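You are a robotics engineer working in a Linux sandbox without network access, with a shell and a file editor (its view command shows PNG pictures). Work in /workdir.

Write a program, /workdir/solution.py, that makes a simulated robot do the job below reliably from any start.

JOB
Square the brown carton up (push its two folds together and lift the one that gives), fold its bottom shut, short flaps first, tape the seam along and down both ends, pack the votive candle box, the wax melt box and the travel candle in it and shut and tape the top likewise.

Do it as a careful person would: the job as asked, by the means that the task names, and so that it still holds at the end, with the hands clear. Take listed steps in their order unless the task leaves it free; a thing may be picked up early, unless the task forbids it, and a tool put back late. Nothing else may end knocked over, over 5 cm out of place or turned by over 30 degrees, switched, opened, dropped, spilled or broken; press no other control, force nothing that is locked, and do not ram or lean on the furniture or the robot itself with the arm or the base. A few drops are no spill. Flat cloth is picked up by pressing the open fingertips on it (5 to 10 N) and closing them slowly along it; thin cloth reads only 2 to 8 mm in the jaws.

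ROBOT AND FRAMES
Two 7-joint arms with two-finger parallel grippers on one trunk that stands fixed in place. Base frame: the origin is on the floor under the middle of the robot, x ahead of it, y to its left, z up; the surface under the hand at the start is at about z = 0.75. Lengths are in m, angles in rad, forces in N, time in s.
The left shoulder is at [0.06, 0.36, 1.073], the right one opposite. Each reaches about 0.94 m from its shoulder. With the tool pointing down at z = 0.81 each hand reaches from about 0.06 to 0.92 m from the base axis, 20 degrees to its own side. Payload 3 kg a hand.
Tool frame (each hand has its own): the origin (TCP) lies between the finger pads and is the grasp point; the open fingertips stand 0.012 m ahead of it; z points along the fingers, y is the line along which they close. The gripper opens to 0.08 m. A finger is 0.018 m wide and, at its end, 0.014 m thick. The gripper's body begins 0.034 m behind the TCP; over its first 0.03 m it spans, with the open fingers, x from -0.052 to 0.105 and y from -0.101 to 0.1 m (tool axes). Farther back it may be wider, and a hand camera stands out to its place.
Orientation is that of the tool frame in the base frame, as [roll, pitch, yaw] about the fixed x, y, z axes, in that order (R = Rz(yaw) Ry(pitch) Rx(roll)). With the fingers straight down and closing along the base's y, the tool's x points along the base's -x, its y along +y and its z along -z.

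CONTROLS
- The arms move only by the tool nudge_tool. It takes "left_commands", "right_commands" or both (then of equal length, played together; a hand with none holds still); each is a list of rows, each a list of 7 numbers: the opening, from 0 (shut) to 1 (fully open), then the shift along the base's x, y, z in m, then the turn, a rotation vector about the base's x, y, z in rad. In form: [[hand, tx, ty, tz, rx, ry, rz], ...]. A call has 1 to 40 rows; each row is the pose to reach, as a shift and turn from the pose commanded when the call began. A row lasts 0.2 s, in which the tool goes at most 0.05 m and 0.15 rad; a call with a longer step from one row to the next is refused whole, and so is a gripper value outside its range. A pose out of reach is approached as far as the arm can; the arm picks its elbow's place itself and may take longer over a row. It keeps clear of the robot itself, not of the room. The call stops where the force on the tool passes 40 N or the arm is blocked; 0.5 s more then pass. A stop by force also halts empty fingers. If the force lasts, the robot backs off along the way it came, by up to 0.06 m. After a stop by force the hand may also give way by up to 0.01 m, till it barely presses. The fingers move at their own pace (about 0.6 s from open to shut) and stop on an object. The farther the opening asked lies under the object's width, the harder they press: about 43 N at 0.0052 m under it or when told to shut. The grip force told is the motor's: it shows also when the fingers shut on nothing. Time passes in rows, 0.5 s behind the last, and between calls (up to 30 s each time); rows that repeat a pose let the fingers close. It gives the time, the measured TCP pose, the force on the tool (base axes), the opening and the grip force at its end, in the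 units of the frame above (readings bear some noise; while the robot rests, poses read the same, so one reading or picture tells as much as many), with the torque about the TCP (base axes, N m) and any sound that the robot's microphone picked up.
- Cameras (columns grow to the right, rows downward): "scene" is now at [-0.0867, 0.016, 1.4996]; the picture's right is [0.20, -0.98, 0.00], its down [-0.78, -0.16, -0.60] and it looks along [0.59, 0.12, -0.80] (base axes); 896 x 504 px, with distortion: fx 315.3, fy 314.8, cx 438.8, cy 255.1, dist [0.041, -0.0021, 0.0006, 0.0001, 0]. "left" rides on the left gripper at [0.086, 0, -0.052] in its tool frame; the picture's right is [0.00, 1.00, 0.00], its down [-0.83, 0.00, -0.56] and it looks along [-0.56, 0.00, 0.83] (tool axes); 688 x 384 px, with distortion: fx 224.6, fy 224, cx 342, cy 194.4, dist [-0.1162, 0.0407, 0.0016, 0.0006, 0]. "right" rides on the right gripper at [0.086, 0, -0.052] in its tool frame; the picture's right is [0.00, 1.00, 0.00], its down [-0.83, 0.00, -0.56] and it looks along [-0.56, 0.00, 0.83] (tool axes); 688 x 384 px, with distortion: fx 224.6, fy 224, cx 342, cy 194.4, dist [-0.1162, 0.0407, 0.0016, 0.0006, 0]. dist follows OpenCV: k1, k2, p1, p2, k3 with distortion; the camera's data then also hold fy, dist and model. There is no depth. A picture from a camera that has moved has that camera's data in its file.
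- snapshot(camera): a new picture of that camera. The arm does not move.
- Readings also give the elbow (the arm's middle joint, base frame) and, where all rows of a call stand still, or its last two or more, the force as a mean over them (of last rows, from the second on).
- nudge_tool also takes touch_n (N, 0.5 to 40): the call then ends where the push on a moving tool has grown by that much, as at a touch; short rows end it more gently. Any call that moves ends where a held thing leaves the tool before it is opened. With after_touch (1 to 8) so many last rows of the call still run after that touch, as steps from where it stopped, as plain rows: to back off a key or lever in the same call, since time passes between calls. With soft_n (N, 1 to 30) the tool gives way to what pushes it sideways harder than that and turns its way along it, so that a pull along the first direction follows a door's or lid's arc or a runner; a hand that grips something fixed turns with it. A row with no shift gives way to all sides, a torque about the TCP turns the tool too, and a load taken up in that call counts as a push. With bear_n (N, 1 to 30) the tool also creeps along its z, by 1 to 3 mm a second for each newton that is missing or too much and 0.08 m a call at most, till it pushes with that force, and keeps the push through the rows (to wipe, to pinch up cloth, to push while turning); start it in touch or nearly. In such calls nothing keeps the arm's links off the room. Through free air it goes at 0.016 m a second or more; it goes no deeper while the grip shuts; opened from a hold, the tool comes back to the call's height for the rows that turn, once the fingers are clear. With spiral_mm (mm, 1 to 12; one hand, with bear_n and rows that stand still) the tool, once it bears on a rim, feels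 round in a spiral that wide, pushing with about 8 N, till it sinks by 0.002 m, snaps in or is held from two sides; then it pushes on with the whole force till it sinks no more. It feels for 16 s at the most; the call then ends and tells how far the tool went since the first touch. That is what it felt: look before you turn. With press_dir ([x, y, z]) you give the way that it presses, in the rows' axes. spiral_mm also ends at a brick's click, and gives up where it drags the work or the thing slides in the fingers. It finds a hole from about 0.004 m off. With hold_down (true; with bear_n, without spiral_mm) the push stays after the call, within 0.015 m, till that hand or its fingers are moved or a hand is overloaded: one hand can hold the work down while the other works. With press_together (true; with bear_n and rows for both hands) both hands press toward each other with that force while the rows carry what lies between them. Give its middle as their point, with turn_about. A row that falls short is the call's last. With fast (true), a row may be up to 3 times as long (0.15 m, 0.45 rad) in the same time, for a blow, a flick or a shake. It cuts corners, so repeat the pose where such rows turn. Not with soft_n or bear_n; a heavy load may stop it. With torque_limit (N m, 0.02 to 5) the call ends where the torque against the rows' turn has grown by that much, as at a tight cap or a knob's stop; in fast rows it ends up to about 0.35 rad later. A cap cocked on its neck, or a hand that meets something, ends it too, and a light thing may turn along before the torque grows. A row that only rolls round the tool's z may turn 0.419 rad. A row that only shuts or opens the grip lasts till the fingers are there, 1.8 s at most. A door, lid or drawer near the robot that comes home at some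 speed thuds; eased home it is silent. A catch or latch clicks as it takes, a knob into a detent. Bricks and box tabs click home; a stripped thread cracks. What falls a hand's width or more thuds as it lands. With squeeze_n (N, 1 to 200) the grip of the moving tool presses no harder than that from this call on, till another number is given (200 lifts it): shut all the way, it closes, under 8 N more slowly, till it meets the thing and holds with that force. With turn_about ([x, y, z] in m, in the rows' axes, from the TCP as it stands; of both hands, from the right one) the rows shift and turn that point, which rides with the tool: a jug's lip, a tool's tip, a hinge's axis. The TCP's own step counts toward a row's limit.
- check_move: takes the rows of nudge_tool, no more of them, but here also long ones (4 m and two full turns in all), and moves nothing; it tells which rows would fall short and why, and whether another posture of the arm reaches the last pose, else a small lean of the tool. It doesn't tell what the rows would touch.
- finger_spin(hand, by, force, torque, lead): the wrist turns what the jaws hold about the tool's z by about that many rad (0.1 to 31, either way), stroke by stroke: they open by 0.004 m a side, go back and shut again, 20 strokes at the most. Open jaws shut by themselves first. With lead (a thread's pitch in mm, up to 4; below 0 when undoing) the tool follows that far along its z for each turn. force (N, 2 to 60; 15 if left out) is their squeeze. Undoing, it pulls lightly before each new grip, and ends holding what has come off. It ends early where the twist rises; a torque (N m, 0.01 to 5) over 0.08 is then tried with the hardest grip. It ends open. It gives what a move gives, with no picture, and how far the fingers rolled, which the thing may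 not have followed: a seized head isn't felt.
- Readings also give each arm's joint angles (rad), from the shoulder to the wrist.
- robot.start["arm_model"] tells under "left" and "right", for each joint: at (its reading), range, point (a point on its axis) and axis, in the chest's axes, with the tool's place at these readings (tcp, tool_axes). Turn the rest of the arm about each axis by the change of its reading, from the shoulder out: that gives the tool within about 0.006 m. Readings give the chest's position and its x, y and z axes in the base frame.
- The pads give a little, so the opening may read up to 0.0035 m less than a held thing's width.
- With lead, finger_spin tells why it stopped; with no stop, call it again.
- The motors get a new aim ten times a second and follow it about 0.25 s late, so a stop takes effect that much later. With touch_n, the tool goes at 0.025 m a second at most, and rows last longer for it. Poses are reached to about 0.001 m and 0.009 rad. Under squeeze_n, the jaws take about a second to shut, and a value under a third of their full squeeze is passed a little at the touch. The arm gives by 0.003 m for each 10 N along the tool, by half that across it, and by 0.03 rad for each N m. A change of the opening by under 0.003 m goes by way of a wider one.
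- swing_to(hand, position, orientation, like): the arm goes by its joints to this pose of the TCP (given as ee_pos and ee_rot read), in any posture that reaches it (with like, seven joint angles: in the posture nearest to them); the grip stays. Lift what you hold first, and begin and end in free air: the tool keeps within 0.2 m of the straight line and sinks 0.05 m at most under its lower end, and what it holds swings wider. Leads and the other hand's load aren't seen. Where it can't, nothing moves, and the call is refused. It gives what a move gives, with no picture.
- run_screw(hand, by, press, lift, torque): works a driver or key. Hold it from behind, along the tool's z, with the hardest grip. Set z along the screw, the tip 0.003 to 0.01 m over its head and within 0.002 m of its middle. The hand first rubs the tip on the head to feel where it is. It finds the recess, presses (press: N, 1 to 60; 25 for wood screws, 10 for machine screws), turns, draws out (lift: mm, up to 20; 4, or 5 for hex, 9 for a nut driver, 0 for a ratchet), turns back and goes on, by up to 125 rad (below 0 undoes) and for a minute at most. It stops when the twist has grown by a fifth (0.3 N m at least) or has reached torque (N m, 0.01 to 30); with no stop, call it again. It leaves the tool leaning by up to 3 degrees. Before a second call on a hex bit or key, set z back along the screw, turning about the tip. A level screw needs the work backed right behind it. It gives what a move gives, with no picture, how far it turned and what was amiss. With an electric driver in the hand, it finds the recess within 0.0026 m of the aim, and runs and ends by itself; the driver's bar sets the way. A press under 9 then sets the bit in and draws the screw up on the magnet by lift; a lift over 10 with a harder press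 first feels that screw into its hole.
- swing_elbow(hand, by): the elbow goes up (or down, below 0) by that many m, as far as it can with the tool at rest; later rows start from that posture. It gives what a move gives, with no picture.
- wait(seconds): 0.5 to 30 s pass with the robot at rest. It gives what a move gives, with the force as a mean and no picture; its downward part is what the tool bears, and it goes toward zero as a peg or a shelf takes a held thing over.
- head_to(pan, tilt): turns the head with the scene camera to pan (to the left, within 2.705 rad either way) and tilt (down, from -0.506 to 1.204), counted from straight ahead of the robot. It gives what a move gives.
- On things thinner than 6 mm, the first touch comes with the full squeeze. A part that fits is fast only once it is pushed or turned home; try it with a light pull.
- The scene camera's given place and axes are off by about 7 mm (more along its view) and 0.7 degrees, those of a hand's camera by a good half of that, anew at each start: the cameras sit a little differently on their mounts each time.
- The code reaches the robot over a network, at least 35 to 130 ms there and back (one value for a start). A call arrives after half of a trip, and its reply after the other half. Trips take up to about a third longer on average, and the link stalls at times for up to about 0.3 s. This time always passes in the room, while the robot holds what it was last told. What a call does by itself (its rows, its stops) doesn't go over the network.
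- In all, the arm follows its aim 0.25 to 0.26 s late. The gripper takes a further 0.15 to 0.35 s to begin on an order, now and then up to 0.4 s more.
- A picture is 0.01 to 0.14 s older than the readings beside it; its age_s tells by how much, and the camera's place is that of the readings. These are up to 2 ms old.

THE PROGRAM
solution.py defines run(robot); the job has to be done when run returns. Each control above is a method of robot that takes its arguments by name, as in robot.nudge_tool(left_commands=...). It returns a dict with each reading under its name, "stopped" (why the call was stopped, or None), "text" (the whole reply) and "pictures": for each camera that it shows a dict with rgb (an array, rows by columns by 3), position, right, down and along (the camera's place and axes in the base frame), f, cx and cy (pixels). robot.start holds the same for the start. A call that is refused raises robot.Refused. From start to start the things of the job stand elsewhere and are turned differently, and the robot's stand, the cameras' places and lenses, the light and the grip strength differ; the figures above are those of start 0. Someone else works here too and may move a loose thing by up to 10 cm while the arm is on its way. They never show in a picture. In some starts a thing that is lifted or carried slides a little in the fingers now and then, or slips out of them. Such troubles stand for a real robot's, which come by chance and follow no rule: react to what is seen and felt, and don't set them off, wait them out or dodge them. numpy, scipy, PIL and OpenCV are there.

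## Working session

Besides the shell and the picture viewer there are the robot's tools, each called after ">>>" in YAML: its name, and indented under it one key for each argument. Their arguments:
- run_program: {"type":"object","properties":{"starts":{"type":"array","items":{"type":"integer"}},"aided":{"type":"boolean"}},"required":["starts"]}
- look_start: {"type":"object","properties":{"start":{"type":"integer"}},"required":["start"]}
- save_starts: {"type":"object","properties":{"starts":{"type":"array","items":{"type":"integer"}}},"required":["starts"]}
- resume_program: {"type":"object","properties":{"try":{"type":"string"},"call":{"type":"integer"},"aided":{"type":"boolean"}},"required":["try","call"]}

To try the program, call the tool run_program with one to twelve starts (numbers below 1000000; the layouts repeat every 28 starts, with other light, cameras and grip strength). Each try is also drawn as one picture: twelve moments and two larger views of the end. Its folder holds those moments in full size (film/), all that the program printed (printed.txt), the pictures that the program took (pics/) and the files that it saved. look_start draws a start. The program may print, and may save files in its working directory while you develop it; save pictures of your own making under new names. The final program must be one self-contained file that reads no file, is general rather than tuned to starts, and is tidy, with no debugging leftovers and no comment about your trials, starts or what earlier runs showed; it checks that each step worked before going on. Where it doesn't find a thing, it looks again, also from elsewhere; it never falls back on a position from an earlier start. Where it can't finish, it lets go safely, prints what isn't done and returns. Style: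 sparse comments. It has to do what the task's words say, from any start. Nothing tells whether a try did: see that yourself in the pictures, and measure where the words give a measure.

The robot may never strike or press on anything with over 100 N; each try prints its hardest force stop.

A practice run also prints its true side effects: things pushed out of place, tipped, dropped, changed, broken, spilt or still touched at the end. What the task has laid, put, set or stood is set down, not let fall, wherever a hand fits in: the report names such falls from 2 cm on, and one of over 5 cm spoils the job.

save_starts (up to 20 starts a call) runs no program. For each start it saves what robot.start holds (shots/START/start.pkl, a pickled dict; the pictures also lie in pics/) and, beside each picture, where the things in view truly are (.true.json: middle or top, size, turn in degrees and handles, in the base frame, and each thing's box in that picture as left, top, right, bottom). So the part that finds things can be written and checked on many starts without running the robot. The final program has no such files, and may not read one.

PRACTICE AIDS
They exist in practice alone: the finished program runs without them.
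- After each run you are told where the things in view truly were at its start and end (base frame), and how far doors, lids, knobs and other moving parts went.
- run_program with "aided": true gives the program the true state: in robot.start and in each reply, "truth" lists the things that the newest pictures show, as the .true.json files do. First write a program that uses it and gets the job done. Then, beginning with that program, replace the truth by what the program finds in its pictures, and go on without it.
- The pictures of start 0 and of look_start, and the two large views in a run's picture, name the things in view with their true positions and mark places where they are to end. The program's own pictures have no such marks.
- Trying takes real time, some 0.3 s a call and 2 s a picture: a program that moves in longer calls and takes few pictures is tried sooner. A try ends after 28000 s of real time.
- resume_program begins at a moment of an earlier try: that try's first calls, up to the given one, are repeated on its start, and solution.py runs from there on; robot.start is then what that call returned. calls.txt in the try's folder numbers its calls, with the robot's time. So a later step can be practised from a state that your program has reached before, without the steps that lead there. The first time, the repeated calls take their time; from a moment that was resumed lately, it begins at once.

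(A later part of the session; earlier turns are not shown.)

```bash
cd /workdir; cat src/d_view.py src/e_things.py
```

```text
# Colours as ranges of log(red / green), log(blue / green) and log(green), each counted from the table's.
COLOURS = {
    'table': ((-0.13, 0.17), (-0.17, 0.15), (-9, 9)),
    'card': ((0.28, 0.8), (-0.65, -0.04), (-9, 9)),
    'carton': ((0.26, 1.0), (-1.9, -0.02), (-9, 9)),
    'red': ((1.0, 9), (-0.45, 0.5), (-9, 9)),
    'green': ((-9, -0.17), (-0.8, 0.2), (-9, 9)),
    'purple': ((0.3, 9), (0.5, 9), (-9, 9)),
    'blue': ((-9, 0.1), (0.45, 9), (-9, 9)),
    'white': ((0.12, 0.38), (0.07, 0.34), (-0.35, 9))}
MOUNT_SPREAD = {'scene': [0.007] * 3 + [0.012] * 3, 'left': [0.004] * 3 + [0.007] * 3, 'right': [0.004] * 3 + [0.007] * 3}


class Camera:
    def __init__(self, name):
        self.name, self.mount, self.table = name, np.zeros(6), vec(-0.25, -0.23, 4.7)


class View:
    """A picture without its distortion; the balls are what hides the room in it."""

    def __init__(self, camera, picture, balls=()):
        self.camera, self.position = camera, np.array(picture['position'], float)
        self.axes = np.column_stack([picture['right'], picture['down'], picture['along']]).astype(float)
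        self.focal, self.middle = vec(picture['f'], picture['fy']), vec(picture['cx'], picture['cy'])
        K = np.array([[self.focal[0], 0, self.middle[0]], [0, self.focal[1], self.middle[1]], [0, 0, 1]])
        raw = np.ascontiguousarray(picture['rgb'])
        self.size = raw.shape[1::-1]
        maps = cv2.initUndistortRectifyMap(K, np.array(picture['dist'], float), None, K, self.size, cv2.CV_32FC1)
        self.rgb = cv2.remap(raw, *maps, cv2.INTER_CUBIC).astype(np.float32)
        clear = cv2.erode(cv2.remap(np.ones(raw.shape[:2], np.uint8), *maps, cv2.INTER_NEAREST), np.ones((5, 5)), borderValue=0)
        for centre, radius in balls:
            at, depth = self.project(centre)
            if depth > radius + 0.02 and np.abs(at).max() < 5000:
                slant = np.linalg.norm(centre - self.position) / depth
                cv2.circle(clear, tuple(map(int, at)), int(self.focal[0] * radius / depth * slant), 0, -1)
        self.clear = clear > 0
        log = np.log(cv2.GaussianBlur(self.rgb, (0, 0), 0.8) + 6)
        tone = np.dstack([log[..., 0] - log[..., 1], log[..., 2] - log[..., 1], log[..., 1]])
        like = (np.abs(tone - camera.table)[..., :2] < 0.16).all(-1) & self.clear
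        if like.sum() > 8000:
            camera.table = np.median(tone[like], 0)
        self.tone, self.masks = tone - camera.table, {}

    def mask(self, colour):
        if colour not in self.masks:
            if colour.startswith('not '):
                self.masks[colour] = ~self.mask(colour[4:]) & self.clear
            else:
                low, high = np.array(COLOURS[colour]).T
                self.masks[colour] = ((self.tone > low) & (self.tone < high)).all(-1) & self.clear
        return self.masks[colour]

    def project(self, points, mount=None):
        mount = self.camera.mount if mount is None else mount
        p = ((points - self.position) @ self.axes - mount[:3]) @ turn(mount[3:])
        return p[..., :2] / np.maximum(p[..., 2:], 1e-3) * self.focal + self.middle, p[..., 2]

    def pick(self, image, pixels):
        at = np.rint(np.clip(pixels, 0, np.subtract(self.size, 1))).astype(int)
        return image[at[..., 1], at[..., 0]]

    def shows(self, colour, points):
        """1 where a point shows the colour, -1 where it shows another, 0 where it is not in view."""
        return self.pick(2 * self.mask(colour).astype(np.int8) - self.clear, self.project(points)[0])

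    def outline(self, parts):
        """Points on the outline of convex parts: two corner numbers and a share each, and their outward normals."""
        cover, found, first = np.zeros(self.size[::-1], np.uint8), [], 0
        for part in parts:
            at, depth = self.project(part)
            if depth.min() > 0.015:
                hull = cv2.convexHull(at.astype(np.float32), returnPoints=False).ravel()
                cv2.fillConvexPoly(cover, np.rint(at[hull] * 16).astype(np.int32), 1, shift=4)
                for i, j in zip(hull, np.roll(hull, -1)):
                    along = at[j] - at[i]
                    length = np.linalg.norm(along)
                    n = min(150, int(length / 4 + 0.75))
                    found += [(first + i, first + j, (k + 0.5) / n, along[1] / length, -along[0] / length) for k in range(n)]
            first += len(part)
        found = np.reshape(found, (-1, 5))
        at = self.project(on_edges(np.vstack(parts), found))[0]
        free = (self.pick(cover, at + 2 * found[:, 3:]) == 0) & (self.pick(cover, at + 4 * found[:, 3:]) == 0)
        keep = free & self.pick(self.clear, at)
        return found[keep], at[keep]

    def edges(self, parts, inside, outside, reach):
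        """For points of the outline, the nearest place where the one colour gives way to the other."""
        found, at = self.outline(parts)
        if not len(found):
            return found, at, 0
        normal, offsets = found[:, None, 3:], np.arange(-reach - 4, reach + 5)
        line = at[:, None] + normal * offsets[:, None]
        a, b = self.pick(self.mask(inside), line) * 1.0, self.pick(self.mask(outside), line) * 1.0
        step = sum(a[:, 4 - k:len(offsets) - 4 - k] + b[:, 4 + k:len(offsets) - 4 + k] for k in (1, 2, 3, 4))
        best = np.argmax(step - np.abs(offsets[4:-4]) * 0.8 / reach, 1)
        line = (at + normal[:, 0] * (best - reach)[:, None])[:, None] + normal * np.arange(-3.5, 3.6, 0.5)[:, None]
        colour = cv2.remap(self.rgb, line.astype(np.float32), None, cv2.INTER_LINEAR)
        near, far = colour[:, :3].mean(1), colour[:, -3:].mean(1)
        mix = np.einsum('nki,ni->nk', colour - far[:, None], near - far) / (((near - far) ** 2).sum(1, keepdims=True) + 1)
        edge = line[:, 0] + normal[:, 0] * (0.5 * np.clip(mix, 0, 1).sum(1) - 0.25)[:, None]
        keep = step[np.arange(len(best)), best] >= 6
        return found[keep], edge[keep], len(found)


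def on_edges(corners, found):
    a, b = corners[found[:, 0].astype(int)], corners[found[:, 1].astype(int)]
    return a + (b - a) * found[:, 2:3]


class Model:
    """A thing's looks: convex parts that depend on some values, set down at x, y and yaw."""

    def __init__(self, parts, inside, outside=None, values=(), spread=()):
        self.parts, self.inside, self.outside = parts, inside, outside or 'not ' + inside
        self.values, self.spread, self.play = np.array(values, float), np.array(spread, float), (0.03, 0.03, 0.3)

    def placed(self, state):
        frame = Frame(*state[:3])
        return [frame.o + part @ frame.R.T for part in self.parts(*state[3:])]

    def sample(self, count=60):
        rng, parts = np.random.default_rng(1), self.parts(*self.values)
        sizes = np.array([np.sort(np.ptp(part, axis=0))[1:].prod() for part in parts])
        return np.vstack([rng.dirichlet(np.full(len(part), 1.2 / len(part)), int(np.ceil(count * size / sizes.sum()))) @ part
                          for part, size in zip(parts, sizes)])


class Fit:
    """The states of some models that best explain their outlines; cameras that are named are set right as well."""

    def __init__(self, views, models, frames, cameras=(), reaches=(14, 7, 4)):
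        start = np.concatenate([[*f.o[:2], f.yaw, *m.values] for m, f in zip(models, frames)] + [np.zeros(6)] * len(cameras))
        spread = np.concatenate([[*m.play, *m.spread] for m in models] + [MOUNT_SPREAD[c.name] for c in cameras])
        cuts = np.cumsum([3 + len(m.values) for m in models] + [6] * len(cameras))[:-1]

        def misses(x, pairs):
            blocks = np.split(start + x * spread, cuts)
            corners = [np.vstack(m.placed(state)) for m, state in zip(models, blocks)]
            mounts = dict(zip(cameras, blocks[len(models):]))
            return np.concatenate([((view.project(on_edges(corners[k], found), mounts.get(view.camera))[0] - edge) * found[:, 3:]).sum(1)
                                   for view, k, found, edge, _ in pairs])

        x = np.zeros(len(start))
        x[len(x) - 6 * len(cameras):] = np.ravel([c.mount / MOUNT_SPREAD[c.name] for c in cameras])
        for reach in reaches:
            states = np.split(start + x * spread, cuts)
            pairs = [(view, k, *view.edges(m.placed(states[k]), m.inside, m.outside, reach)) for view in views for k, m in enumerate(models)]
            for scale in (reach / 2, reach / 3, reach / 5, reach / 5):
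                miss = misses(x, pairs)
                J = np.column_stack([(misses(x + 1e-3 * e, pairs) - miss) / 1e-3 for e in np.eye(len(x))])
                weight = 0.25 / (1 + (miss / scale) ** 2) ** 2
                H = J.T @ (J * weight[:, None]) + np.eye(len(x))
                x = x - np.linalg.solve(H, J.T @ (weight * miss) + x)
            states = np.split(start + x * spread, cuts)
            for camera, mount in zip(cameras, states[len(models):]):
                camera.mount = mount
        self.states = states[:len(models)]
        self.frame, self.values = Frame(*states[0][:3]), states[0][3:]
        self.doubt = (np.sqrt(np.diag(np.linalg.inv(H))) * spread)[:3]
        self.count = int((np.abs(misses(x, pairs)) < 1.5).sum())
        self.agree = self.count / max(1, sum(len(pair[2]) for pair in pairs))
        self.found = self.count / max(1, sum(pair[4] for pair in pairs))
        self.pairs = pairs  # DEV


def search(views, clues, places, yaws):
    """Tries points (colour, points, weight) at each place and yaw; gives the marks by yaw and place."""
    marks = np.zeros((len(yaws), len(places)))
    for k, yaw in enumerate(yaws):
        for colour, points, weight in clues:
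            at = places[:, None] + points @ turn(EZ, yaw).T
            seen = np.array([view.shows(colour, at) for view in views])
            marks[k] += weight * ((seen > 0).sum(0) / np.maximum(np.abs(seen).sum(0), 1)).mean(1)
    return marks


def best_place(views, clues, places, yaws):
    marks = search(views, clues, places, yaws)
    k, i = np.unravel_index(np.argmax(marks), marks.shape)
    return Frame(*places[i, :2], yaws[k]), marks[k, i]


def grid(frame, xs, ys, step):
    x, y = np.meshgrid(np.arange(xs[0], xs[1] + 1e-6, step), np.arange(ys[0], ys[1] + 1e-6, step))
    return frame.o + np.column_stack([x.ravel(), y.ravel()]) @ frame.R[:, :2].T


def box(xs, ys, zs):
    return np.array([(x, y, z) for x in xs for y in ys for z in zs], float)


def drum(x, y, radius, zs):
    return np.array([(x + radius * np.cos(a), y + radius * np.sin(a), z) for a in np.arange(20) * np.pi / 10 for z in zs])


def flat_parts():
    """The flat carton's walls and flaps; the fold that stays is at +y, the bottom flaps are at -x."""
    def panel(half, *ends):
        return np.vstack([box(both(half), (y,), (z - CARD / 2, z + CARD / 2)) for y, z in ends])
    return [part for long, short, end in ((0.048, 0.048, FOLD), (0.1183, 0.1145, FOLD - 0.003)) for part in (
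        panel(long, (end, 0.002), (-0.03, 0.002)), panel(short, (-0.03, 0.002), (-end, 0.002)),
        panel(short, (end, 0.006), (0.03, 0.0105)), panel(long, (0.03, 0.0105), (-end, 0.0105)))]


def gun_parts():
    """The red handle and hub of the tape gun lying on its side, from the place where it is held."""
    section = [(y * (0.0065 + 0.0045 * np.cos(a)), GUN_MIDDLE + z * (0.0103 + 0.0045 * np.sin(a)))
               for y in (-1, 1) for z in (-1, 1) for a in (0, np.pi / 4, np.pi / 2)]
    return [np.array([(x, y, z) for x in (-0.1155, 0.0117) for y, z in section]), drum(0.0716, 0.0266, 0.0383, (0.053,))]


# How the carton may stand: the turn from upright, and whether the lower flaps are shut.
STANCES = {'tube': (turn(EY, -np.pi / 2) @ turn(EZ, np.pi / 2), False), 'inverted': (np.eye(3), False),
           'side': (turn(EY, np.pi / 2), True), 'upright': (np.eye(3), True)}


def carton_parts(stance, shear, *angles):
    """The squared carton: its walls and its upper flaps (left, right, far, near), then the lower ones."""
    R, shut = STANCES[stance]
    parts = [box(both(HALF_LONG + CARD / 2), both(HALF_WIDE + CARD / 2), (-TALL / 2 - shut * CARD / 2, TALL / 2 - CARD / 2))]
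    hinges = [(EY, HALF_WIDE, 0.099, TALL / 2), (-EY, HALF_WIDE, 0.099, TALL / 2),
              (EX, HALF_LONG, 0.067, TALL / 2 - CARD), (-EX, HALF_LONG, 0.067, TALL / 2 - CARD)]
    for k, angle in enumerate(angles):
        (out, half, width, height), up = hinges[k % 4], EZ if k < 4 else -EZ
        axes = [up * np.cos(angle) - out * np.sin(angle), np.cross(up, out), up * np.sin(angle) + out * np.cos(angle)]
        parts.append(out * half + up * height + box((0, FLAP), both(width), both(CARD / 2)) @ axes)
    parts = [(part + np.outer(part[:, 1], EX * np.tan(shear))) @ R.T for part in parts]
    lift = {'tube': HALF_WIDE + CARD / 2, 'side': HALF_LONG + CARD / 2}.get(stance, RIM.get(stance, 0) - TALL / 2)
    return [part + EZ * lift for part in parts]


def carton_model(stance, long=0.0, short=0.0):
    lower = [] if STANCES[stance][1] else [0] * 4
    values, spread = [0, long, long, short, short] + lower, [3, 8, 8, 8, 8] + [2] * len(lower)
    return Model(lambda *v: carton_parts(stance, *v), 'carton', 'table', np.multiply(values, DEG), np.multiply(spread, DEG))


FLAT = Model(flat_parts, 'card', 'table')
GUN = Model(gun_parts, 'red')
GOODS = {'votive candle box': ('green', (0.09, 0.046, 0.04)), 'wax melt box': ('purple', (0.085, 0.05, 0.028)),
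         'travel candle': ('blue', (0.056, 0.056, 0.04))}
LEAFLET = Model(lambda: [np.vstack([box((0, 0.193), both(0.21), (0,)), box((0.0965,), both(0.21), (0.265,))])], 'white')


def goods_model(name):
    colour, (long, wide, tall) = GOODS[name]
    return Model(lambda: [drum(0, 0, wide / 2, (0, tall)) if long == wide else box(both(long / 2), both(wide / 2), (0, tall))], colour)


def find_table(views):
    """The table's front left corner, with x along its depth."""
    cells = grid(Frame(0, 0, 0), (0.1, 1.4), (-0.9, 1.0), 0.005)
    seen = np.array([view.shows('table', cells) for view in views])
    green = ((seen > 0).sum(0) > 0.4 * np.abs(seen).sum(0)).reshape(-1, len(np.unique(cells[:, 0])))
    green = cells[ndimage.binary_opening(green, iterations=3).ravel()]
    if len(green) < 3000:
        raise Failed('the table is not in view')

    def sharpness(yaw):
        depth = green @ turn(EZ, yaw)[:, 0]
        return np.maximum(0, 0.03 - np.abs(depth - np.percentile(depth, 0.1))).sum()

    yaw = max(np.arange(-65, 65, 0.5) * DEG, key=sharpness)
    local = green @ turn(EZ, yaw)
    return Frame(*(turn(EZ, yaw) @ vec(np.percentile(local[:, 0], 0.3) - 0.002, np.percentile(local[:, 1], 99.9) + 0.005, 0))[:2], yaw)


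def find_leaflets(views, table):
    """The standing leaflets, by the middle of their front foot."""
    ys = np.linspace(-0.2, 0.2, 14)
    face = np.array([(0.364 * z, y, z) for y in ys for z in (0.006, 0.012)] + [(0.364 * z, y, z) for y in both(0.203) for z in (0.03, 0.06, 0.09)])
    around = np.array([(-0.01, y, 0) for y in ys] + [(x, y, 0) for y in both(0.222) for x in (-0.005, 0.005, 0.015)])
    clues, found = [('white', face, 1), ('white', around, -1)], []
    places, yaws = grid(table, (0.2, 0.66), (-1.5, -0.15), 0.01), table.yaw + np.arange(-16, 17, 2) * DEG
    marks = search(views, clues, places, yaws)
    while marks.max() > 0.33 and len(found) < 3:
        k, i = np.unravel_index(np.argmax(marks), marks.shape)
        rough = Frame(*places[i, :2], yaws[k])
        found.append(best_place(views, clues, grid(rough, both(0.012), both(0.03), 0.003), rough.yaw + np.arange(-3, 4) * DEG)[0])
        found[-1].mark = marks.max()  # DEV
        marks[:, np.abs(rough.local(places)[:, 1]) < 0.4] = 0
    return found


def find_flat(views, places):
    ring = np.array([(x, y, 0) for x in both(0.13) for y in np.linspace(-0.16, 0.16, 8)] + [(x, y, 0) for y in both(0.182) for x in np.linspace(-0.11, 0.11, 6)])
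    inner = np.array([(x, y, 0.01) for x in np.linspace(-0.105, 0.105, 6) for y in np.linspace(-0.157, 0.157, 8)])
    return best_place(views, [('card', inner, 1), ('card', ring, -0.5)], places, np.arange(-90, 90, 6) * DEG)


def slot_side(views, frame):
    """Positive if the dark slots between the flaps lie toward the frame's +y."""
    def darkest(view, y):
        points = np.array([[frame.at(x, y + dy, 0.011) for x in (-0.1, -0.085, -0.07, 0.07, 0.085, 0.1)] for dy in np.linspace(-0.012, 0.012, 17)])
        at = view.project(points)[0]
        light = view.pick(view.tone[..., 2], at)
        return ((np.median(light, 0) - light.min(0)) * view.pick(view.clear, at).all(0)).mean()
    return sum(darkest(view, 0.03) - darkest(view, -0.03) for view in views)


def find(views, model, places, yaws):
    return best_place(views, [(model.inside, model.sample(), 1)], places, yaws)


def find_clutter(views, table, known):
    """Blocks over the parts of the table that something covers which is none of the known parts."""
    step, xs, ys = 0.01, (0.02, 0.68), (-1.5, -0.03)
    cells = grid(table, xs, ys, step)
    free, covered = np.zeros(len(cells), bool), np.zeros(len(cells), bool)
    for view in views:
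        explained = np.zeros(view.size[::-1], np.uint8)
        for part in known:
            at, depth = view.project(part)
            if depth.min() > 0.015:
                cv2.fillConvexPoly(explained, cv2.convexHull(np.rint(at).astype(np.int32)), 1)
        seen = view.shows('table', cells)
        free |= seen > 0
        covered |= (seen < 0) & (view.pick(cv2.dilate(explained, np.ones((11, 11))), view.project(cells)[0]) == 0)
    taken = (covered & ~free).reshape(-1, int(round((xs[1] - xs[0]) / step)) + 1)
    labels = ndimage.label(ndimage.binary_opening(taken, np.ones((4, 4))))[0]
    return [Block(table, xs[0] + step * vec(cols.start - 1, cols.stop), ys[0] + step * vec(rows.start - 1, rows.stop), (0, 0.12))
            for rows, cols in ndimage.find_objects(labels)]


def blocks_of(name, frame):
    if name in GOODS:
        long, wide, tall = GOODS[name][1]
        return [Block(frame, both(long / 2), both(wide / 2), (0, tall))]
    if name == 'tape gun':
        return [Block(frame, (-0.12, 0.03), (-0.012, 0.03), (0, 0.045)), Block(frame, (0.018, 0.126), (-0.027, 0.081), (0, 0.056)),
                Block(frame, (0.02, 0.188), (-0.045, 0), (0, 0.058))]
    if name == 'leaflet':
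        return [Block(frame, (0, 0.193), both(0.21), (0, 0.265), 0.364)]
    return [Block(frame, (-1, 1), (-0.005, 1), (-1, 2)), Block(frame, (-1, 1), (-0.082, 1), (0.205, 0.27)), Block(frame, (0.7, 2), (-3, 1), (-1, 2))]


def corners_of(block):
    low, high = block.middle - block.half, block.middle + block.half
    corners = box(*zip(low, high))
    corners[:, 0] -= np.sign(corners[:, 0] - block.middle[0]) * block.taper * corners[:, 2]
    return block.frame.o + corners @ block.frame.R.T
```

```bash
cd /workdir; cat src/f_moves.py
```

```text
def look_ways(f, side):
    return [Way(side, [(f.at(x, OUT[side] * out, height), leaning(OUT[side] * f.y, lean * DEG))], 1.0)
            for x, out, height, lean in ((-0.03, 0.15, 0.33, 10), (0.02, 0.13, 0.35, 10), (-0.08, 0.2, 0.33, 15), (0.02, 0.09, 0.37, 10))]


def drag_ways(route, side, point):
    """A fingertip presses on a point of the flat carton and takes it along a route of frames."""
    def path(azimuths, lean, camera):
        turns = [leaning(turn(EZ, OUT[side] * azimuth * DEG) @ EX, lean * DEG, camera) for azimuth in np.linspace(*azimuths, len(route))]
        poses = [placed(f.at(*point, 2 * CARD), R, (-0.009 * camera * (lean > 0), 0, TIP)) for f, R in zip(route, turns)]
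        return [raised(poses[0], 0.09)] + poses + [raised(poses[-1], 0.09)]
    hands = [((180, 180), 0, 1), ((100, 100), 0, 1), ((140, 140), 12, 1), ((135, 135), 25, -1), ((135, 135), 40, -1), ((180, 180), 30, -1)]
    return [Way(side, path(*hand), 0.0) for hand in hands]


class Squaring:
    """Poses at the two folds of the flat carton: the left hand backs one, the right hand lifts the other."""

    def __init__(self, f):
        self.f, self.gives, self.long, self.pushed = f, -FOLD - 0.002, 0.204, dict.fromkeys(SIDES, 0.0)

    def left(self, y, z, lean=5 * DEG):
        return self.f.at(0, y, z), leaning(self.f.y, lean)

    def right(self, y, z):
        return placed(self.f.at(0, y, z), turn(self.f.x, 5 * DEG) @ self.f.R @ DOWN, (0, -0.04, TIP))

    def beside(self, side, gap):
        return self.left(FOLD + 0.012 + gap, 0.0145) if side == 'left' else self.right(-FOLD - 0.002 - gap, 0.0095)

    def opening(self, side, angle, lean=5):
        a, push = angle * DEG, np.interp(angle, [15, 25, 45], [1, 0.7, 0.3]) * self.pushed[side]
        stays = self.gives + self.long + 0.14 * np.cos(min(a, np.pi / 4)) - 0.04 * min(angle, 45) / 45
        if side == 'left':
            lean = np.interp(angle, [45, 65], [5, lean]) * DEG
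            out, up = turn(EZ, lean)[:2, :2] @ (0.046, 0.034) + (0, 0.016)  # the corner of the hand's body, which meets the rising wall
            off = max(0.009 + 0.004 * np.sin(a), out - up / np.tan(a) + 0.004 / np.sin(a))
            return self.left(stays + off - push, 0.0137 + 0.009 * np.sin(lean) + 0.002 * min(1, angle / 20), lean)
        under = np.interp(angle, [2, 60, 78], [0.004, 0.006, 0.011])
        return self.right(stays - self.long - 0.14 * np.cos(a) - 0.004 * np.sin(a) + push, 0.008 + 0.14 * np.sin(a) - under)

    def ways(self, side):
        def path(angles, lean):
            poses = [self.beside(side, 0.008)] + [self.opening(side, a, lean) for a in angles]
            return [raised(poses[0], 0.1)] + poses + [raised(poses[-1], 0.1)]
        if side == 'right':
            return [Way(side, path((2, 25, 45, 65, 85, 110, 135), 0), 1.0)]
        return [Way(side, path((2, 25, 45, 65, 85), lean), 0.7, lean, (), hand_cloud([self.opening('right', 85)])) for lean in (5, 15)]

    def tube(self):
        return self.f.moved(0, self.gives + self.long / 2 + 0.14 * np.cos(np.pi / 4) - 0.04)


class Tipping:
    """Both hands clasp the carton and carry it through a quarter turn about the line between them."""

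    KINDS = {  # half width, outline in x and z and the clasped point (from the walls' middle), the hands' first pitch, the turn
        'tube': (0.1035, both(0.1185), both(0.074), (0, 0.025), -32, 90),
        'inverted': (0.074, both(0.1035), (-0.1185, 0.05), (0.02, 0.01), 55, -90),
        'side': (0.074, (-0.05, 0.1185), both(0.1035), (0.022, 0.045), 62, -90)}

    def __init__(self, stance, start, end):
        self.start, self.end = start, end
        self.half, xs, zs, self.grab, self.pitch, self.by = self.KINDS[stance]
        self.corners = box(xs, (0,), zs)

    def pose(self, side, style, share, gap=0.0, lift=0.0):
        f = self.start.toward(self.end, np.clip(2 * share - 0.5, 0, 1))
        angle, out = self.by * share * DEG, OUT[side] * f.y
        height = -(self.corners @ turn(EY, angle).T)[:, 2].min()
        point = f.at(*(turn(EY, angle) @ vec(self.grab[0], 0, self.grab[1]))) + EZ * (height + lift) + out * (self.half + gap)
        return placed(point, turn(f.y, style[0] * DEG + angle) @ leaning(out, style[1] * DEG, -1), (0.009, 0, TIP))

    def carry(self, side, style, gap=0.0):
        return [self.pose(side, style, share, gap, 0.012) for share in np.linspace(0, 1, 11)]

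    def ways(self, side):
        def path(style):
            return ([self.pose(side, style, 0, 0.03, 0.09), self.pose(side, style, 0, 0.012)] + self.carry(side, style)
                    + [self.pose(side, style, 1, 0.012), self.pose(side, style, 1, 0.03, 0.09)])

        def camera_clear(pitch, lean):
            crossing = self.grab + vec(np.sin(pitch * DEG), np.cos(pitch * DEG)) * 0.064 / np.cos(lean * DEG)
            return (crossing > self.corners.max(0)[::2] - 0.006).any()

        styles = [(self.pitch + more, lean) for lean in (52, 44, 60) for more in (0, -12, 12, -24)]
        return [Way(side, path(style), 0.6, style) for style in styles if camera_clear(*style)]


def pinch_ways(start, end, rim):
    """A hand pinches one of the upright long flaps and carries the empty carton by it."""
    def path(edge, flip):
        def pose(f, z):
            return placed(f.at(0, edge * HALF_WIDE, rim + FLAP + z), f.R @ turn(EZ, flip) @ DOWN)
        carry = [pose(start.toward(end, share), -0.011) for share in np.linspace(0, 1, 7)]
        return [pose(start, 0.03), pose(start, -0.025)] + carry + [pose(end, -0.025), pose(end, 0.03)]
    return [Way(side, path(edge, flip), 0.5, (start, end)) for side in SIDES[::-1] for edge in (-1, 1) for flip in (0, np.pi)]


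def swivel_ways(start, end):
    """The quarter turn, either way round, that lays the seam of the stood-up carton along the work site."""
    ways = [pinch_ways(start.moved(yaw=by), end, RIM['inverted']) for by in both(np.pi / 2)]
    return [way for pair in zip(*ways) for way in pair]


class Flap:
    """One of the upper flaps; angles are in degrees, 0 upright and 90 shut."""

    def __init__(self, f, rim, out, across):
        """out points from the carton's middle to the hinge; across is the place along it, as x and y."""
        long = abs(out @ f.y) > 0.5
        self.out, self.hinge = out, f.at(*across, rim - CARD * (not long)) + out * (HALF_WIDE if long else HALF_LONG)

    def along(self, angle):
        return EZ * np.cos(angle * DEG) - self.out * np.sin(angle * DEG)

    def edge(self, angle, force):
        """Where a fingertip is sent to press down on the free edge with a force."""
        return self.hinge + self.along(angle) * (FLAP + 0.001) + EZ * (CARD / 2 * abs(np.sin(angle * DEG)) - force * GIVE)

    def face(self, angle, R, gap=0.0, side=1, r=0.048):
        """The fingertips on the outer (1) or inner (-1) face; they roll from corner to corner, so that nothing slips."""
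        normal = side * self.along(angle - 90)
        corner = -0.009 * np.sign(R[:, 0] @ normal)
        r -= corner * side * np.sign(R[:, 0] @ self.out)
        return placed(self.hinge + self.along(angle) * r + normal * (CARD / 2 + gap), R, (corner, 0, TIP))


class Folding:
    """Poses for shutting the upper flaps. Pressing on their edges keeps the force on the light carton downward."""

    def __init__(self, f, rim):
        self.f, self.rim = f, rim

    def short(self, side, end, angle, force=None):
        force = np.interp(angle, [15, 40, 90], [9, 6, 4]) if force is None else force
        flap, beyond = Flap(self.f, self.rim, end * self.f.x, (0, OUT[side] * 0.028)), 0.018 * np.tan(max(0, angle - 90) * DEG)
        return placed(flap.edge(angle, force) + flap.out * 0.004 + EZ * beyond, leaning(OUT[side] * self.f.y, 0))

    def short_ways(self):
        def path(side):
            return [pose for end in (1, -1) for pose in (raised(self.short(side, end, 0), 0.035), self.short(side, end, 0),
                                                         self.short(side, end, 100), raised(self.short(side, end, 60), 0.05))]
        return [Way(side, path(side), 0.0) for side in SIDES]

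    def hold(self, lean, lift=0.0):
        at = self.f.at(0, 0.04 - 0.06 * np.tan(lean * DEG), self.rim - 0.005 + lift)
        return placed(at, leaning(self.f.y, lean * DEG), (0.009 * (lean > 0), 0, TIP))

    def hold_ways(self):
        return [Way('left', [self.hold(lean, 0.1), self.hold(lean)], 1.0, lean) for lean in (0, 10, 18)]

    def right(self, angle, force=None):
        force = np.interp(angle, [15, 45, 90], [11, 7, 16]) if force is None else force
        edge = Flap(self.f, self.rim, -self.f.y, (0.045, 0)).edge(angle, force)
        return placed(edge, leaning(-self.f.y, np.interp(angle, [0, 45], [22, 32]) * DEG))

    def right_face(self, angle, gap=0.0):
        return Flap(self.f, self.rim, -self.f.y, (0.045, 0)).face(angle, leaning(-self.f.y, 35 * DEG), gap, r=0.05)

    def right_ways(self):
        return [Way('right', [raised(self.right(0), 0.035), self.right(0), self.right(45), self.right_face(90)], 0.5)]

    def left(self, style, angle, force=None):
        force = np.interp(angle, [15, 45, 90], [12, 7, 9]) if force is None else force
        edge = Flap(self.f, self.rim, self.f.y, (style[2], 0)).edge(angle, force)
        return placed(edge, leaning(turn(EZ, style[0] * DEG) @ self.f.x, style[1] * DEG), (0.009, 0, TIP))

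    def left_ways(self):
        def path(style):
            poses = [self.left(style, angle) for angle in (0, 45, 90)]
            return [raised(poses[0], 0.035)] + poses + [raised(poses[-1], 0.04)]
        return [Way('left', path(style), 0.0, style) for style in ((135, 30, -0.06), (120, 30, -0.06), (135, 20, -0.055), (112, 25, -0.06))]

    def pin(self, lift=0.0):
        return placed(self.f.at(0.03, 0.06, self.rim + CARD / 2 + lift), leaning(self.f.y, 45 * DEG), (0.009, 0, TIP))

    def pin_ways(self):
        return [Way('left', [self.pin(0.04), self.pin()], 0.9)]

    def wing(self, side, angle, face, gap=0.0):
        out = OUT[side] * self.f.y
        return Flap(self.f, self.rim, out, (0, 0)).face(angle, leaning(out, (35 if face > 0 else 20) * DEG), gap, face)

    def spread_ways(self, side):
        return [Way(side, [raised(self.wing(side, 0, -1, 0.01), 0.05)] + [self.wing(side, a, -1) for a in (0, -45, -95)], 0.0)]

    def raise_ways(self, side):
        outside = self.wing(side, -55, 1, 0.02)
        return [Way(side, [raised(outside, 0.08), outside, self.wing(side, -25, 1), self.wing(side, 0, 1)], 0.0)]


class Carrying:
    """Poses for one of the goods. A shallow grip lets it hang low in the carton, where the hand's body does not fit."""

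    PACKED = {'votive candle box': (0.04, 0.009), 'wax melt box': (0.04, 0.049), 'travel candle': (-0.042, 0.009)}  # along, and what is under it
    DEEPEST = 0.053

    def __init__(self, name, table):
        self.name, self.table = name, table
        self.long, self.wide, self.tall = GOODS[name][1]

    def grip(self, f, flip=0.0, lean=0.0, roll=0.0):
        depth = min(0.017 + 0.009 * abs(np.sin(lean * DEG)), self.tall - 0.008)
        return placed(f.at(0, 0, self.tall - depth), f.R @ turn(EZ, flip) @ turn(EY, lean * DEG) @ turn(EX, roll * DEG) @ DOWN)

    def visit(self, f, style, height):
        """From a height down to the grip; near the window the hand comes in under the sill."""
        take, away = self.grip(f, *style), -self.table.y * np.clip(0.205 + self.table.local(f.o)[1], 0, 0.12)
        return [(take[0] + away + EZ * height, take[1]), (take[0] + away + EZ * 0.05, take[1]), raised(take, 0.04), take]

    def styles(self, f, leans):
        flips = sorted(np.arange(8) * np.pi / 4 if self.long == self.wide else (0, np.pi), key=lambda flip: abs(wrap(f.yaw + flip)))
        rolls = (0, 7, -7) if self.long != self.wide and self.table.local(f.o)[1] > -0.16 else (0,)
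        return [(side, opening, (flip, lean, roll)) for lean in leans for roll in rolls for opening in (1.0, (self.wide + 0.011) / 0.08)
                for side in SIDES[::1 if f.o[1] > 0 else -1] for flip in flips]

    def setting(self, f, style, height):
        return self.visit(f, style[:2], height)

    def packing(self, carton):
        """The hand's body goes across the carton, between the short flaps, with its camera toward the middle."""
        x, floor = self.PACKED[self.name]
        low = self.grip(Frame(*carton.at(x)[:2], carton.yaw + np.pi * (x < 0)))
        return [raised(low, 0.2), raised(low, max(floor, TABLE + self.DEEPEST + TIP - low[0][2]))]

    def ways(self, start, height, leans, onward):
        return [Way(side, self.visit(start, style, 0.1) + self.visit(start, style, height)[2::-1] + onward(style), opening, style)
                for side, opening, style in self.styles(start, leans)]

    def moving_ways(self, start, end, height):
        return self.ways(start, height, (0, -15, 20, 32, 44), lambda style: self.setting(end, style, height))

    def packing_ways(self, start, carton):
        return self.ways(start, 0.2, (0,), lambda style: self.packing(carton))


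def gun_grip(f):
    return f.at(0, 0, GUN_MIDDLE), f.R @ DOWN


def gun_ways(f):
    return [Way('right', [raised(gun_grip(f), 0.13), gun_grip(f), raised(gun_grip(f), 0.26)], 0.7)]


class Taping:
    """Poses of the hand for the gun's roller: up the far end, along the seam and down the near end."""

    TAIL, TOP, CUT = 0.052, 85, 64
    END = HALF_LONG + CARD / 2 + ROLLER

    def __init__(self, f, rim, held=(np.zeros(3), np.eye(3))):
        self.f, self.top, self.held = f, rim + CARD / 2, held
        self.low = self.top - self.TAIL

    def pose(self, x, z, pitch):
        G = self.f.R @ turn(EY, pitch * DEG) @ turn(EX, np.pi / 2)
        return self.f.at(x, 0, z) + G @ (vec(-0.1745, 0.031, 0) + self.held[0]), G @ self.held[1] @ DOWN

    def cutting(self, x, pitch):
        """The gun tilted at the near end, so that its blade comes to the wall in the roller's stead."""
        blade = 0.024 * np.sin(pitch * DEG) - 0.0075 * np.cos(pitch * DEG)
        return self.pose(x - max(0, blade - ROLLER), self.low, pitch)

    def ways(self):
        def path(far, near):
            end, top = self.END, self.top + ROLLER
            return [self.pose(end + 0.015, top + 0.04, far), self.pose(end + 0.015, self.low, far), self.pose(end, top, far),
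                    self.pose(0.02, top, self.TOP), self.pose(-end, top, near + 4), self.pose(-end, self.low, near),
                    self.cutting(-end, self.CUT), self.pose(-end - 0.02, top + 0.04, self.CUT)]
        return [Way('right', path(*style), 0.0, style, [GUN_BALLS]) for style in ((98, 38), (91, 38), (91, 43))]


def closing_moves(f):
    """The ways for each move that shuts the carton at a frame, the tightest first."""
    low, high = (Folding(f, rim) for rim in sorted(RIM.values()))
    moves = [Taping(f, folding.rim).ways() for folding in (low, high)]
    moves += [[way._replace(poses=way.poses[:5]) for way in Tipping('inverted', f, f).ways(side)] for side in SIDES]
    for folding in (low, high):
        moves += [folding.left_ways(), folding.pin_ways(), folding.short_ways(), folding.hold_ways(), folding.right_ways()]
    return moves + [ways(side) for ways in (low.spread_ways, low.raise_ways) for side in SIDES]


def turning_moves(site, f):
    """The ways for each move that takes the carton from the work site, turns it over at a frame and brings it back."""
    moves = [tipping.ways(side) for tipping in (Tipping('side', f, f), Tipping('inverted', site, f)) for side in SIDES]
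    return moves + [swivel_ways(f, site)] + [pinch_ways(f, site, RIM['upright'])] * (f is not site)
```

```bash
cd /workdir; cat src/g_site.py src/h_eyes.py
```

```text
HOME = Frame(0, 0, 0)
STANDING = np.array([(0.105 * np.cos(a), 0.105 * np.sin(a), TABLE + z, 0.028) for a in np.arange(20) * np.pi / 10 for z in (0.03, 0.1)]
                    + lattice(both(0.04), both(0.04), [TABLE + 0.03], 0.04))
LYING = np.array(lattice(np.linspace(-0.1085, 0.1085, 12), np.linspace(-0.16, 0.16, 17), [TABLE + 0.005], 0.01))


def swept(ways):
    return np.vstack([hand_balls(way.poses, finger_balls(way.opening), *way.load) for way in ways])


def thinned(balls):
    balls = balls[balls[:, 2] - balls[:, 3] < TABLE + 0.28]
    balls = balls[np.argsort(balls[:, 2] - balls[:, 3])]
    return balls[np.unique(np.round(balls / [0.02, 0.02, 0.03, 0.01]), axis=0, return_index=True)[1]]


def carried(balls, frames):
    """Balls given about HOME, moved to each of the frames."""
    return np.vstack([np.column_stack([f.o + HOME.local(balls[:, :3]) @ f.R.T, balls[:, 3]]) for f in frames])


def gaps_at(balls, frames, blocks):
    """The clearance of balls given about HOME, if it is under 0.01, at each of the frames."""
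    origins, turns, gaps = np.array([f.o for f in frames]), np.array([f.R.T for f in frames]), np.full(len(frames), 0.01)
    for block in blocks:
        low = balls[balls[:, 2] - balls[:, 3] - TABLE < block.middle[2] + block.half[2] + 0.01]
        near = block.distance(origins + EZ * block.middle[2]) < np.hypot(*low[:, :2].T).max(initial=0) + 0.07
        at = origins[near, None] + HOME.local(low[:, :3]) @ turns[near]
        gaps[near] = np.minimum(gaps[near], (block.distance(at) - low[:, 3]).min(1, initial=1))
    return gaps


def route_through(*frames):
    route = [frames[0]]
    for a, b in zip(frames, frames[1:]):
        n = int(max(np.linalg.norm(b.o - a.o) / 0.015, abs(wrap(b.yaw - a.yaw)) / 0.08)) + 1
        route += [a.toward(b, (k + 1) / n) for k in range(n)]
    return route


def strokes_of(route):
    count = int(abs(wrap(route[-1].yaw - route[0].yaw)) / (50 * DEG)) + 1
    cuts = np.linspace(0, len(route) - 1, count + 1).round().astype(int)
    return [route[a:b + 1] for a, b in zip(cuts, cuts[1:])]


def hands_apart(*poses):
    a, b = (hand_balls([pose]) for pose in poses)
    return (np.linalg.norm(a[:, None, :3] - b[:, :3], axis=-1) - a[:, 3:] - b[:, 3]).min()


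class Planner:
    """Finds places for the carton where both arms can work on it, and tells which goods are in the way there."""

    def __init__(self, rig, table):
        self.rig, self.table = rig, table
        self.ignore = ('carton', *GOODS)

    def fixed(self):
        return [block for name, blocks in self.rig.room.items() if name not in self.ignore for block in blocks]

    def inside(self, point):
        return self.table.local(point)[..., 0]

    def hindering(self, balls):
        return [name for name in GOODS if clearance(balls, self.rig.room.get(name, [])) < 0.003]

    def crowding(self, cloud, frames, moved=()):
        """The cost, at each frame, of what the balls of a cloud would meet."""
        costs = 40 * np.maximum(0, 0.003 - gaps_at(cloud, frames, self.fixed()))
        return costs + sum(0.25 * (gaps_at(cloud, frames, self.rig.room.get(name, [])) < 0.003) for name in GOODS if name not in moved)

    def cheapest(self, frames, costs, moves_at, ignore=None):
        """Tries frames in the order of their cost; gives the best one and the ways that were chosen for its moves."""
        spots, best = np.array([[*f.o[:2] / 0.035, f.yaw / (9 * DEG)] for f in frames]), (np.inf, None, None)
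        for tried in range(40):
            k = np.argmin(costs)
            if costs[k] > min(best[0] - 0.1, 9):
                break
            worst, chosen, moves = 0.8, [], moves_at(frames[k])
            for ways in moves or []:
                mark, way = self.rig.choose(ways, ignore or self.ignore)
                worst, chosen = min(worst, mark), chosen + [way]
                if worst < 0.05 or costs[k] + 2.5 * (0.8 - worst) > best[0]:
                    break
            else:
                if moves:
                    best = costs[k] + 2.5 * (0.8 - worst), frames[k], chosen
            note_site(frames[k], costs[k], worst, chosen, self.rig)  # DEV
            costs += (np.clip(0.8 - worst, 0.1, 1) if moves else 0.5) * np.exp(-((spots - spots[k]) ** 2).sum(1))
            costs[k] = np.inf
        if best[1] is None:
            raise Failed('there is no room on the table')
        return best[1:]

    def work_site(self):
        places = grid(HOME, (0.36, 0.68), (-0.44, 0.3), 0.015)
        places = places[(self.inside(places) > 0.08) & (self.inside(places) < 0.33)]
        places = places[np.hypot(places[:, 0], np.abs(places[:, 1]) + 0.3) < 0.92]
        frames = [Frame(x, y, yaw * DEG) for x, y, _ in places for yaw in np.interp(y, [-0.35, -0.1], [20, 3]) + np.array([-6, 0, 6])]
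        costs = np.array([0.25 * (((f.o[0] - 0.5) / 0.1) ** 2 + (np.clip(f.o[1] - 0.04, -0.2, 1) / 0.15) ** 2)
                          + 10 * max(0, 0.125 - self.inside(f.o)) for f in frames]) + np.tile([0.05, 0, 0.05], len(places))
        moves = closing_moves(HOME) + [Tipping('side', HOME, HOME).ways(side) for side in SIDES]
        cloud = thinned(np.vstack([swept([ways[1 if ways[0].load else 0] for ways in moves]), STANDING]))
        site, chosen = self.cheapest(frames, costs + self.crowding(cloud, frames), closing_moves)
        return site, np.vstack([swept(chosen), carried(STANDING, [site])])

    def turning_site(self, site, moved):
        frames = [site] + [Frame(x, y, site.yaw + yaw * DEG) for x, y, _ in grid(site, both(0.1), both(0.08), 0.02) for yaw in (-10, 0, 10)]
        frames = [f for f in frames if f is site or self.inside(f.o) > 0.085]
        costs = np.array([0.7 * (f is not site) + 3 * np.linalg.norm(f.o - vec(0.5, site.o[1], TABLE)) + abs(f.yaw - site.yaw) * 0.3 for f in frames])
        cloud = thinned(np.vstack([swept([Tipping('side', HOME, HOME).ways(side)[0] for side in SIDES]), STANDING]))
        f, chosen = self.cheapest(frames, costs + self.crowding(cloud, frames, moved), lambda f: turning_moves(site, f))
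        return f, np.vstack([swept(chosen), carried(STANDING, [f, f.toward(site, 0.5)])])

    def drag_route(self, start, end):
        """The shortest route with one bend along which the flat carton meets nothing that has to stay."""
        rim, fixed = LYING[(np.abs(LYING[:, :2]) > [0.1, 0.155]).any(1)], self.fixed()
        least = min(0.004, clearance(carried(rim, [start]), fixed) - 0.002)
        middle = start.toward(end, 0.5)
        bends = [Frame(*p[:2], start.toward(end, share).yaw) for p in grid(middle, both(0.12), both(0.12), 0.02) for share in (0.5, 0.15, 0.85)]
        bends = [bend for bend, gap in zip(bends, gaps_at(rim, bends, fixed)) if gap > least and self.inside(bend.o) > 0.08]
        for bend in sorted(bends, key=lambda b: np.linalg.norm(b.o - middle.o) + 0.03 * abs(wrap(b.yaw - middle.yaw)))[:80]:
            route = route_through(start, bend, end)
            if gaps_at(rim, route, fixed).min() > least:
                return route

    def drag_hands(self, stroke, ignore):
        """Ways for both hands to press on opposite ends of the flat carton, with their mark."""
        points = [sign * vec(x, y) for x, y in ((0, 0.14), (0.08, 0.135), (-0.08, 0.135), (0.1, 0.09), (-0.1, 0.09)) for sign in (1, -1)]
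        across = stroke[len(stroke) // 2].R[1, :2]
        best = -9.0, []
        for point in sorted(points, key=lambda p: -across @ unit(p))[:4]:
            (a, left), (b, right) = (self.rig.choose(drag_ways(stroke, side, point * OUT[side]), ignore, 0.6) for side in SIDES)
            mark = min(a, b, min(hands_apart(p, q) for p, q in zip(left.poses, right.poses)) / 0.03)
            best = (mark, [left, right]) if mark > best[0] or not best[1] else best
            if mark > 0.6:
                break
        return best

    def squaring_site(self, flat, site, moved):
        def moves_at(f):
            squaring = Squaring(f)
            moves = [squaring.ways(side) for side in SIDES] + [Tipping('tube', squaring.tube(), site).ways(side) for side in SIDES]
            if f is flat:
                return moves
            route = self.drag_route(flat, f)
            return route and moves + [[way] for stroke in strokes_of(route) for way in self.drag_hands(stroke, self.ignore)[1]]

        places = grid(site, both(0.12), both(0.15), 0.015)
        frames = [flat] + [Frame(x, y, yaw * DEG) for x, y, _ in places for yaw in range(-32, 25, 8)]
        frames = [f for f in frames if self.inside(f.o) > 0.08 and self.inside(f.at(0, FOLD)) > -0.04 and abs(wrap(f.yaw)) < 0.7]
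        costs = np.array([0.3 * (f is not flat) + np.linalg.norm(f.o - flat.o) + 0.1 * abs(wrap(f.yaw - flat.yaw)) + 0.6 * wrap(f.yaw) ** 2
                          + 2 * np.linalg.norm(f.at(0, 0.03) - site.o) + 6 * max(0, 0.13 - self.inside(f.o)) for f in frames])
        squaring = Squaring(HOME)
        clasps = [way._replace(poses=way.poses[:6]) for side in SIDES for way in Tipping('tube', squaring.tube(), squaring.tube()).ways(side)[:1]]
        cloud = thinned(np.vstack([swept(squaring.ways('left')[:1] + squaring.ways('right') + clasps), LYING]))
        f, chosen = self.cheapest(frames, costs + self.crowding(cloud, frames, moved), moves_at)
        if f is flat:
            return f, swept(chosen)
        return f, np.vstack([swept(chosen), carried(LYING, self.drag_route(flat, f)[1:])])

    def parking(self, name, start, site, needed, height):
        """A free place for one of the goods, out of the balls that the work needs, from where it can be packed."""
        others = [block for key, blocks in self.rig.room.items() if key != name for block in blocks]
        needed = thinned(needed[needed[:, 2] - needed[:, 3] < TABLE + 0.055])
        places = grid(self.table, (0.05, 0.6), (-1.1, -0.135), 0.02)
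        places = places[(np.hypot(places[:, 0] - 0.06, np.abs(places[:, 1]) - 0.36) < 0.76) & (np.linalg.norm(places - start.o, axis=1) < 0.6)]
        turns = {round(wrap(yaw - start.yaw, np.pi), 2) for yaw in (start.yaw, self.table.yaw, self.table.yaw + np.pi / 2)}
        frames = [Frame(*p[:2], start.yaw + by) for p in places for by in (turns if 'box' in name else [0])]
        own = np.array(lattice(np.linspace(-1, 1, 3) * (GOODS[name][1][0] - 0.045) / 2, [0], [TABLE + 0.02], 0.038))
        frames = [f for f, gap in zip(frames, gaps_at(own, frames, others)) if gap > 0.004 and clearance(needed, blocks_of(name, f)) > 0.012]
        if not frames:
            raise Failed(f'there is no free place for the {name}')
        goods = Carrying(name, self.table)
        hand = thinned(hand_balls([goods.grip(HOME)], finger_balls(1.0)))
        costs = np.array([np.linalg.norm(f.o - start.o) + np.linalg.norm(f.o - site.o) + 0.05 * abs(f.yaw - start.yaw) for f in frames])
        costs += np.minimum(0.5, 30 * (0.01 - gaps_at(hand, frames, others))) * ('box' in name)
        return self.cheapest(frames, costs, lambda f: [goods.packing_ways(f, site), goods.moving_ways(start, f, height)], (name, 'carton'))[0]

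STANCE_SIZES = {'flat': (0.1185, FOLD, 0.013), 'tube': (0.1185, 0.104, 0.148), 'inverted': (0.106, 0.076, 0.238),
                'side': (0.1185, 0.076, 0.207), 'upright': (0.106, 0.076, 0.17)}


class Eyes:
    """Keeps track of where the things are, and tells the rig what stands in the room."""

    def __init__(self, rig):
        self.rig, self.cameras = rig, {name: Camera(name) for name in ('scene', *SIDES)}
        self.models = {'tape gun': GUN, **{name: goods_model(name) for name in GOODS}}
        self.at, self.views, self.leaflets = {}, [], []
        self.table = self.places = self.carton = None

    def view(self, name, picture=None):
        rig, balls = self.rig, []
        for side in SIDES:
            at, radius = rig.body(rig.standing(side)._replace(opening=rig.width(side) / 0.08), rig.joints(side))
            balls += list(zip(at, radius))[(len(LINKS) + len(HAND)) * (side == name):]
        if picture is None:
            reply = rig.robot.snapshot(camera=name)
            note_snap(rig, reply)  # DEV
            picture = reply['pictures'][name]
        return View(self.cameras[name], picture, balls)

    def look(self, *names):
        self.views = [self.view(name) for name in names or self.cameras]
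        return self.views

    def look_at(self, f):
        f = Frame(*f.o[:2], np.clip(wrap(f.yaw, np.pi / 2), -0.3, 0.3))
        first, second = sorted(SIDES, key=lambda side: OUT[side] * f.local(self.rig.aimed[side][0])[1])
        self.rig.enter(look_ways(f, first), ())
        self.rig.enter(look_ways(f, second), (), beside=True)
        return self.look()

    def note(self, name, frame):
        self.at[name], self.rig.room[name] = frame, blocks_of(name, frame)
        note_thing(self.rig, name, frame)  # DEV

    def forget(self, name):
        self.rig.room.pop(name, None)
        return self.at.pop(name)

    def note_carton(self, stance, frame, wide=0.0):
        x, y, z = STANCE_SIZES[stance]
        self.carton, self.rig.room['carton'] = frame, [Block(frame, both(x), both(max(y, wide)), (0, z))]

    def seek(self, name, views, places):
        """Looks for the gun or one of the goods among some places."""
        model = self.models[name]
        yaws = np.arange(0, 360, 12) if name == 'tape gun' else np.arange(0, 180, 20 if 'box' in name else 180)
        frame, mark = find(views, model, places, yaws * DEG)
        if mark > 0.4:
            fit = Fit(views, [model], [frame])
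            note_fit(name, fit, mark)  # DEV
            if fit.found > 0.3 and fit.count > 12:
                return fit.frame

    def find_again(self, name, views, around=None):
        """Finds a thing where it was, or near by."""
        last = around or self.at[name]
        fit = Fit(views, [self.models[name]], [last])
        note_fit(name, fit)  # DEV
        if fit.found > 0.55 and fit.agree > 0.75 and fit.count > 20:
            return fit.frame
        return self.seek(name, views, grid(last, both(0.14), both(0.14), 0.012))

    def locate(self, name, views=None):
        """Finds a thing anew, from other places if need be, and tells how far it is from where it was thought to be."""
        last = self.at.get(name)
        frame = last and self.find_again(name, views or self.views)
        for spot in self.lookouts(last):
            if frame:
                break
            frame = self.seek(name, self.look_over(spot), self.places)
        if not frame:
            raise Failed(f'the {name} is nowhere to be seen')
        self.note(name, frame if not last or name == 'tape gun' else frame.facing(last.yaw, np.pi if 'box' in name else 1e-6))
        return np.linalg.norm(frame.o - last.o) + 0.04 * abs(wrap(self.at[name].yaw - last.yaw)) if last else 1.0

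    def lookouts(self, last):
        spots = [self.table.moved(x, y) for x, y in ((0.2, -0.2), (0.38, -0.25), (0.2, -0.5), (0.2, -0.8), (0.38, -0.75))]
        return [last] + sorted(spots, key=lambda spot: np.linalg.norm(spot.o - last.o)) if last else spots

    def look_over(self, spot):
        """Pictures of a spot from the hand that reaches it better, and from the head."""
        def ways(side):
            toward = unit((self.rig.arm[side].points[1] - spot.o) * [1, 1, 0])
            return [Way(side, [(spot.o + toward * back + EZ * height, leaning(turn(EZ, by * DEG) @ toward, 0))], self.rig.grip[side])
                    for back, height in ((0.05, 0.3), (0.15, 0.33), (-0.04, 0.33)) for by in (0, 50, -50)]
        sides = [side for side in SIDES[::1 if spot.o[1] > 0 else -1] if not self.rig.load[side]]
        try:
            return self.look(self.rig.enter([way for side in sides for way in ways(side)], ()).side, 'scene')
        except Failed:
            return self.look()

    def note_leaflets(self, views):
        self.leaflets = find_leaflets(views, self.table)
        self.rig.room['leaflets'] = [block for frame in self.leaflets for block in blocks_of('leaflet', frame)]

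    def survey(self):
        """Finds the table and all that is on it, and sets the cameras right against each other."""
        first = [self.view(name, picture) for name, picture in self.rig.robot.start['pictures'].items()]
        self.table = find_table(first)
        self.rig.room['walls'] = blocks_of('walls', self.table)
        self.note_leaflets(first)
        self.places = grid(self.table, (0.02, 0.66), (-1.3, -0.03), 0.015)
        flat, mark = find_flat(first, self.places)
        middle = flat if mark > 0.4 else self.table.moved(0.22, -0.5)
        views = self.look_at(Frame(min(middle.o[0], 0.6), np.clip(middle.o[1], -0.3, 0.15), 0))
        flat, mark = find_flat(views, self.places)
        for spot in self.lookouts(None):
            if mark < 0.4:
                views = views + self.look_over(spot)
                flat, mark = find_flat(views, self.places)
        if mark < 0.4:
            raise Failed('the flat carton is nowhere to be seen')
        found = {name: self.seek(name, views, self.places) or self.seek(name, first, self.places) for name in self.models}
        found = {name: frame for name, frame in found.items() if frame}
        fit = Fit(first + views, [FLAT, *map(self.models.get, found)], [flat, *found.values()], list(self.cameras.values()), (16, 10, 6, 4))
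        note_fit('all', fit)  # DEV
        for name, state in zip(found, fit.states[1:]):
            self.note(name, Frame(*state))
        self.note_carton('flat', fit.frame.moved(yaw=np.pi * (slot_side(views, fit.frame) < 0)))
        note_box(self.rig, 'flat', self.carton, [])  # DEV
        self.note_leaflets(first + views)
        for name in self.models:
            if name not in found:
                self.locate(name)
        known = [corners_of(block) for name, blocks in self.rig.room.items() if name != 'walls' for block in blocks]
        self.rig.room['clutter'] = find_clutter(first + views, self.table, known)
        note_room(self)  # DEV

    def see_flat(self):
        """Finds the flat carton anew and tells how far it is from where it was thought to be."""
        last, views = self.carton, self.look_at(self.carton)
        fit = Fit(views, [FLAT], [last])
        if fit.found < 0.6 or fit.agree < 0.7:
            fit = Fit(views, [FLAT], [find_flat(views, grid(last, both(0.15), both(0.15), 0.012))[0].facing(last.yaw)])
        note_fit('flat', fit)  # DEV
        if fit.found < 0.4:
            raise Failed('the flat carton is not to be seen')
        self.note_carton('flat', fit.frame)
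        note_box(self.rig, 'flat', self.carton, [])  # DEV

    def see_carton(self, stance, guess, long=0.0, short=0.0):
        """Finds the squared carton; gives its shear and the angles of its upper flaps, or None if it stands otherwise."""
        wide = HALF_WIDE - FLAP * np.sin(long * DEG)
        self.note_carton(stance, guess, wide)
        views, model = self.look_at(guess), carton_model(stance, long, short)
        fit = Fit(views, [model], [guess])
        note_fit(stance, fit)  # DEV
        if fit.found < 0.3 or fit.agree < 0.72:
            places = grid(guess, both(0.13), both(0.13), 0.012)
            starts = [find(views, model, places, [guess.yaw + by * DEG])[0] for by in (0, -20, 20, -45, 45)]
            fit = max([fit] + [Fit(views, [model], [start]) for start in starts], key=lambda fit: fit.count)
            note_fit(stance, fit)  # DEV
        if fit.found < 0.25 or fit.agree < 0.6:
            return None
        self.note_carton(stance, fit.frame, wide)
        note_box(self.rig, stance, self.carton, fit.values)  # DEV
        return fit.values[:5] / DEG
```

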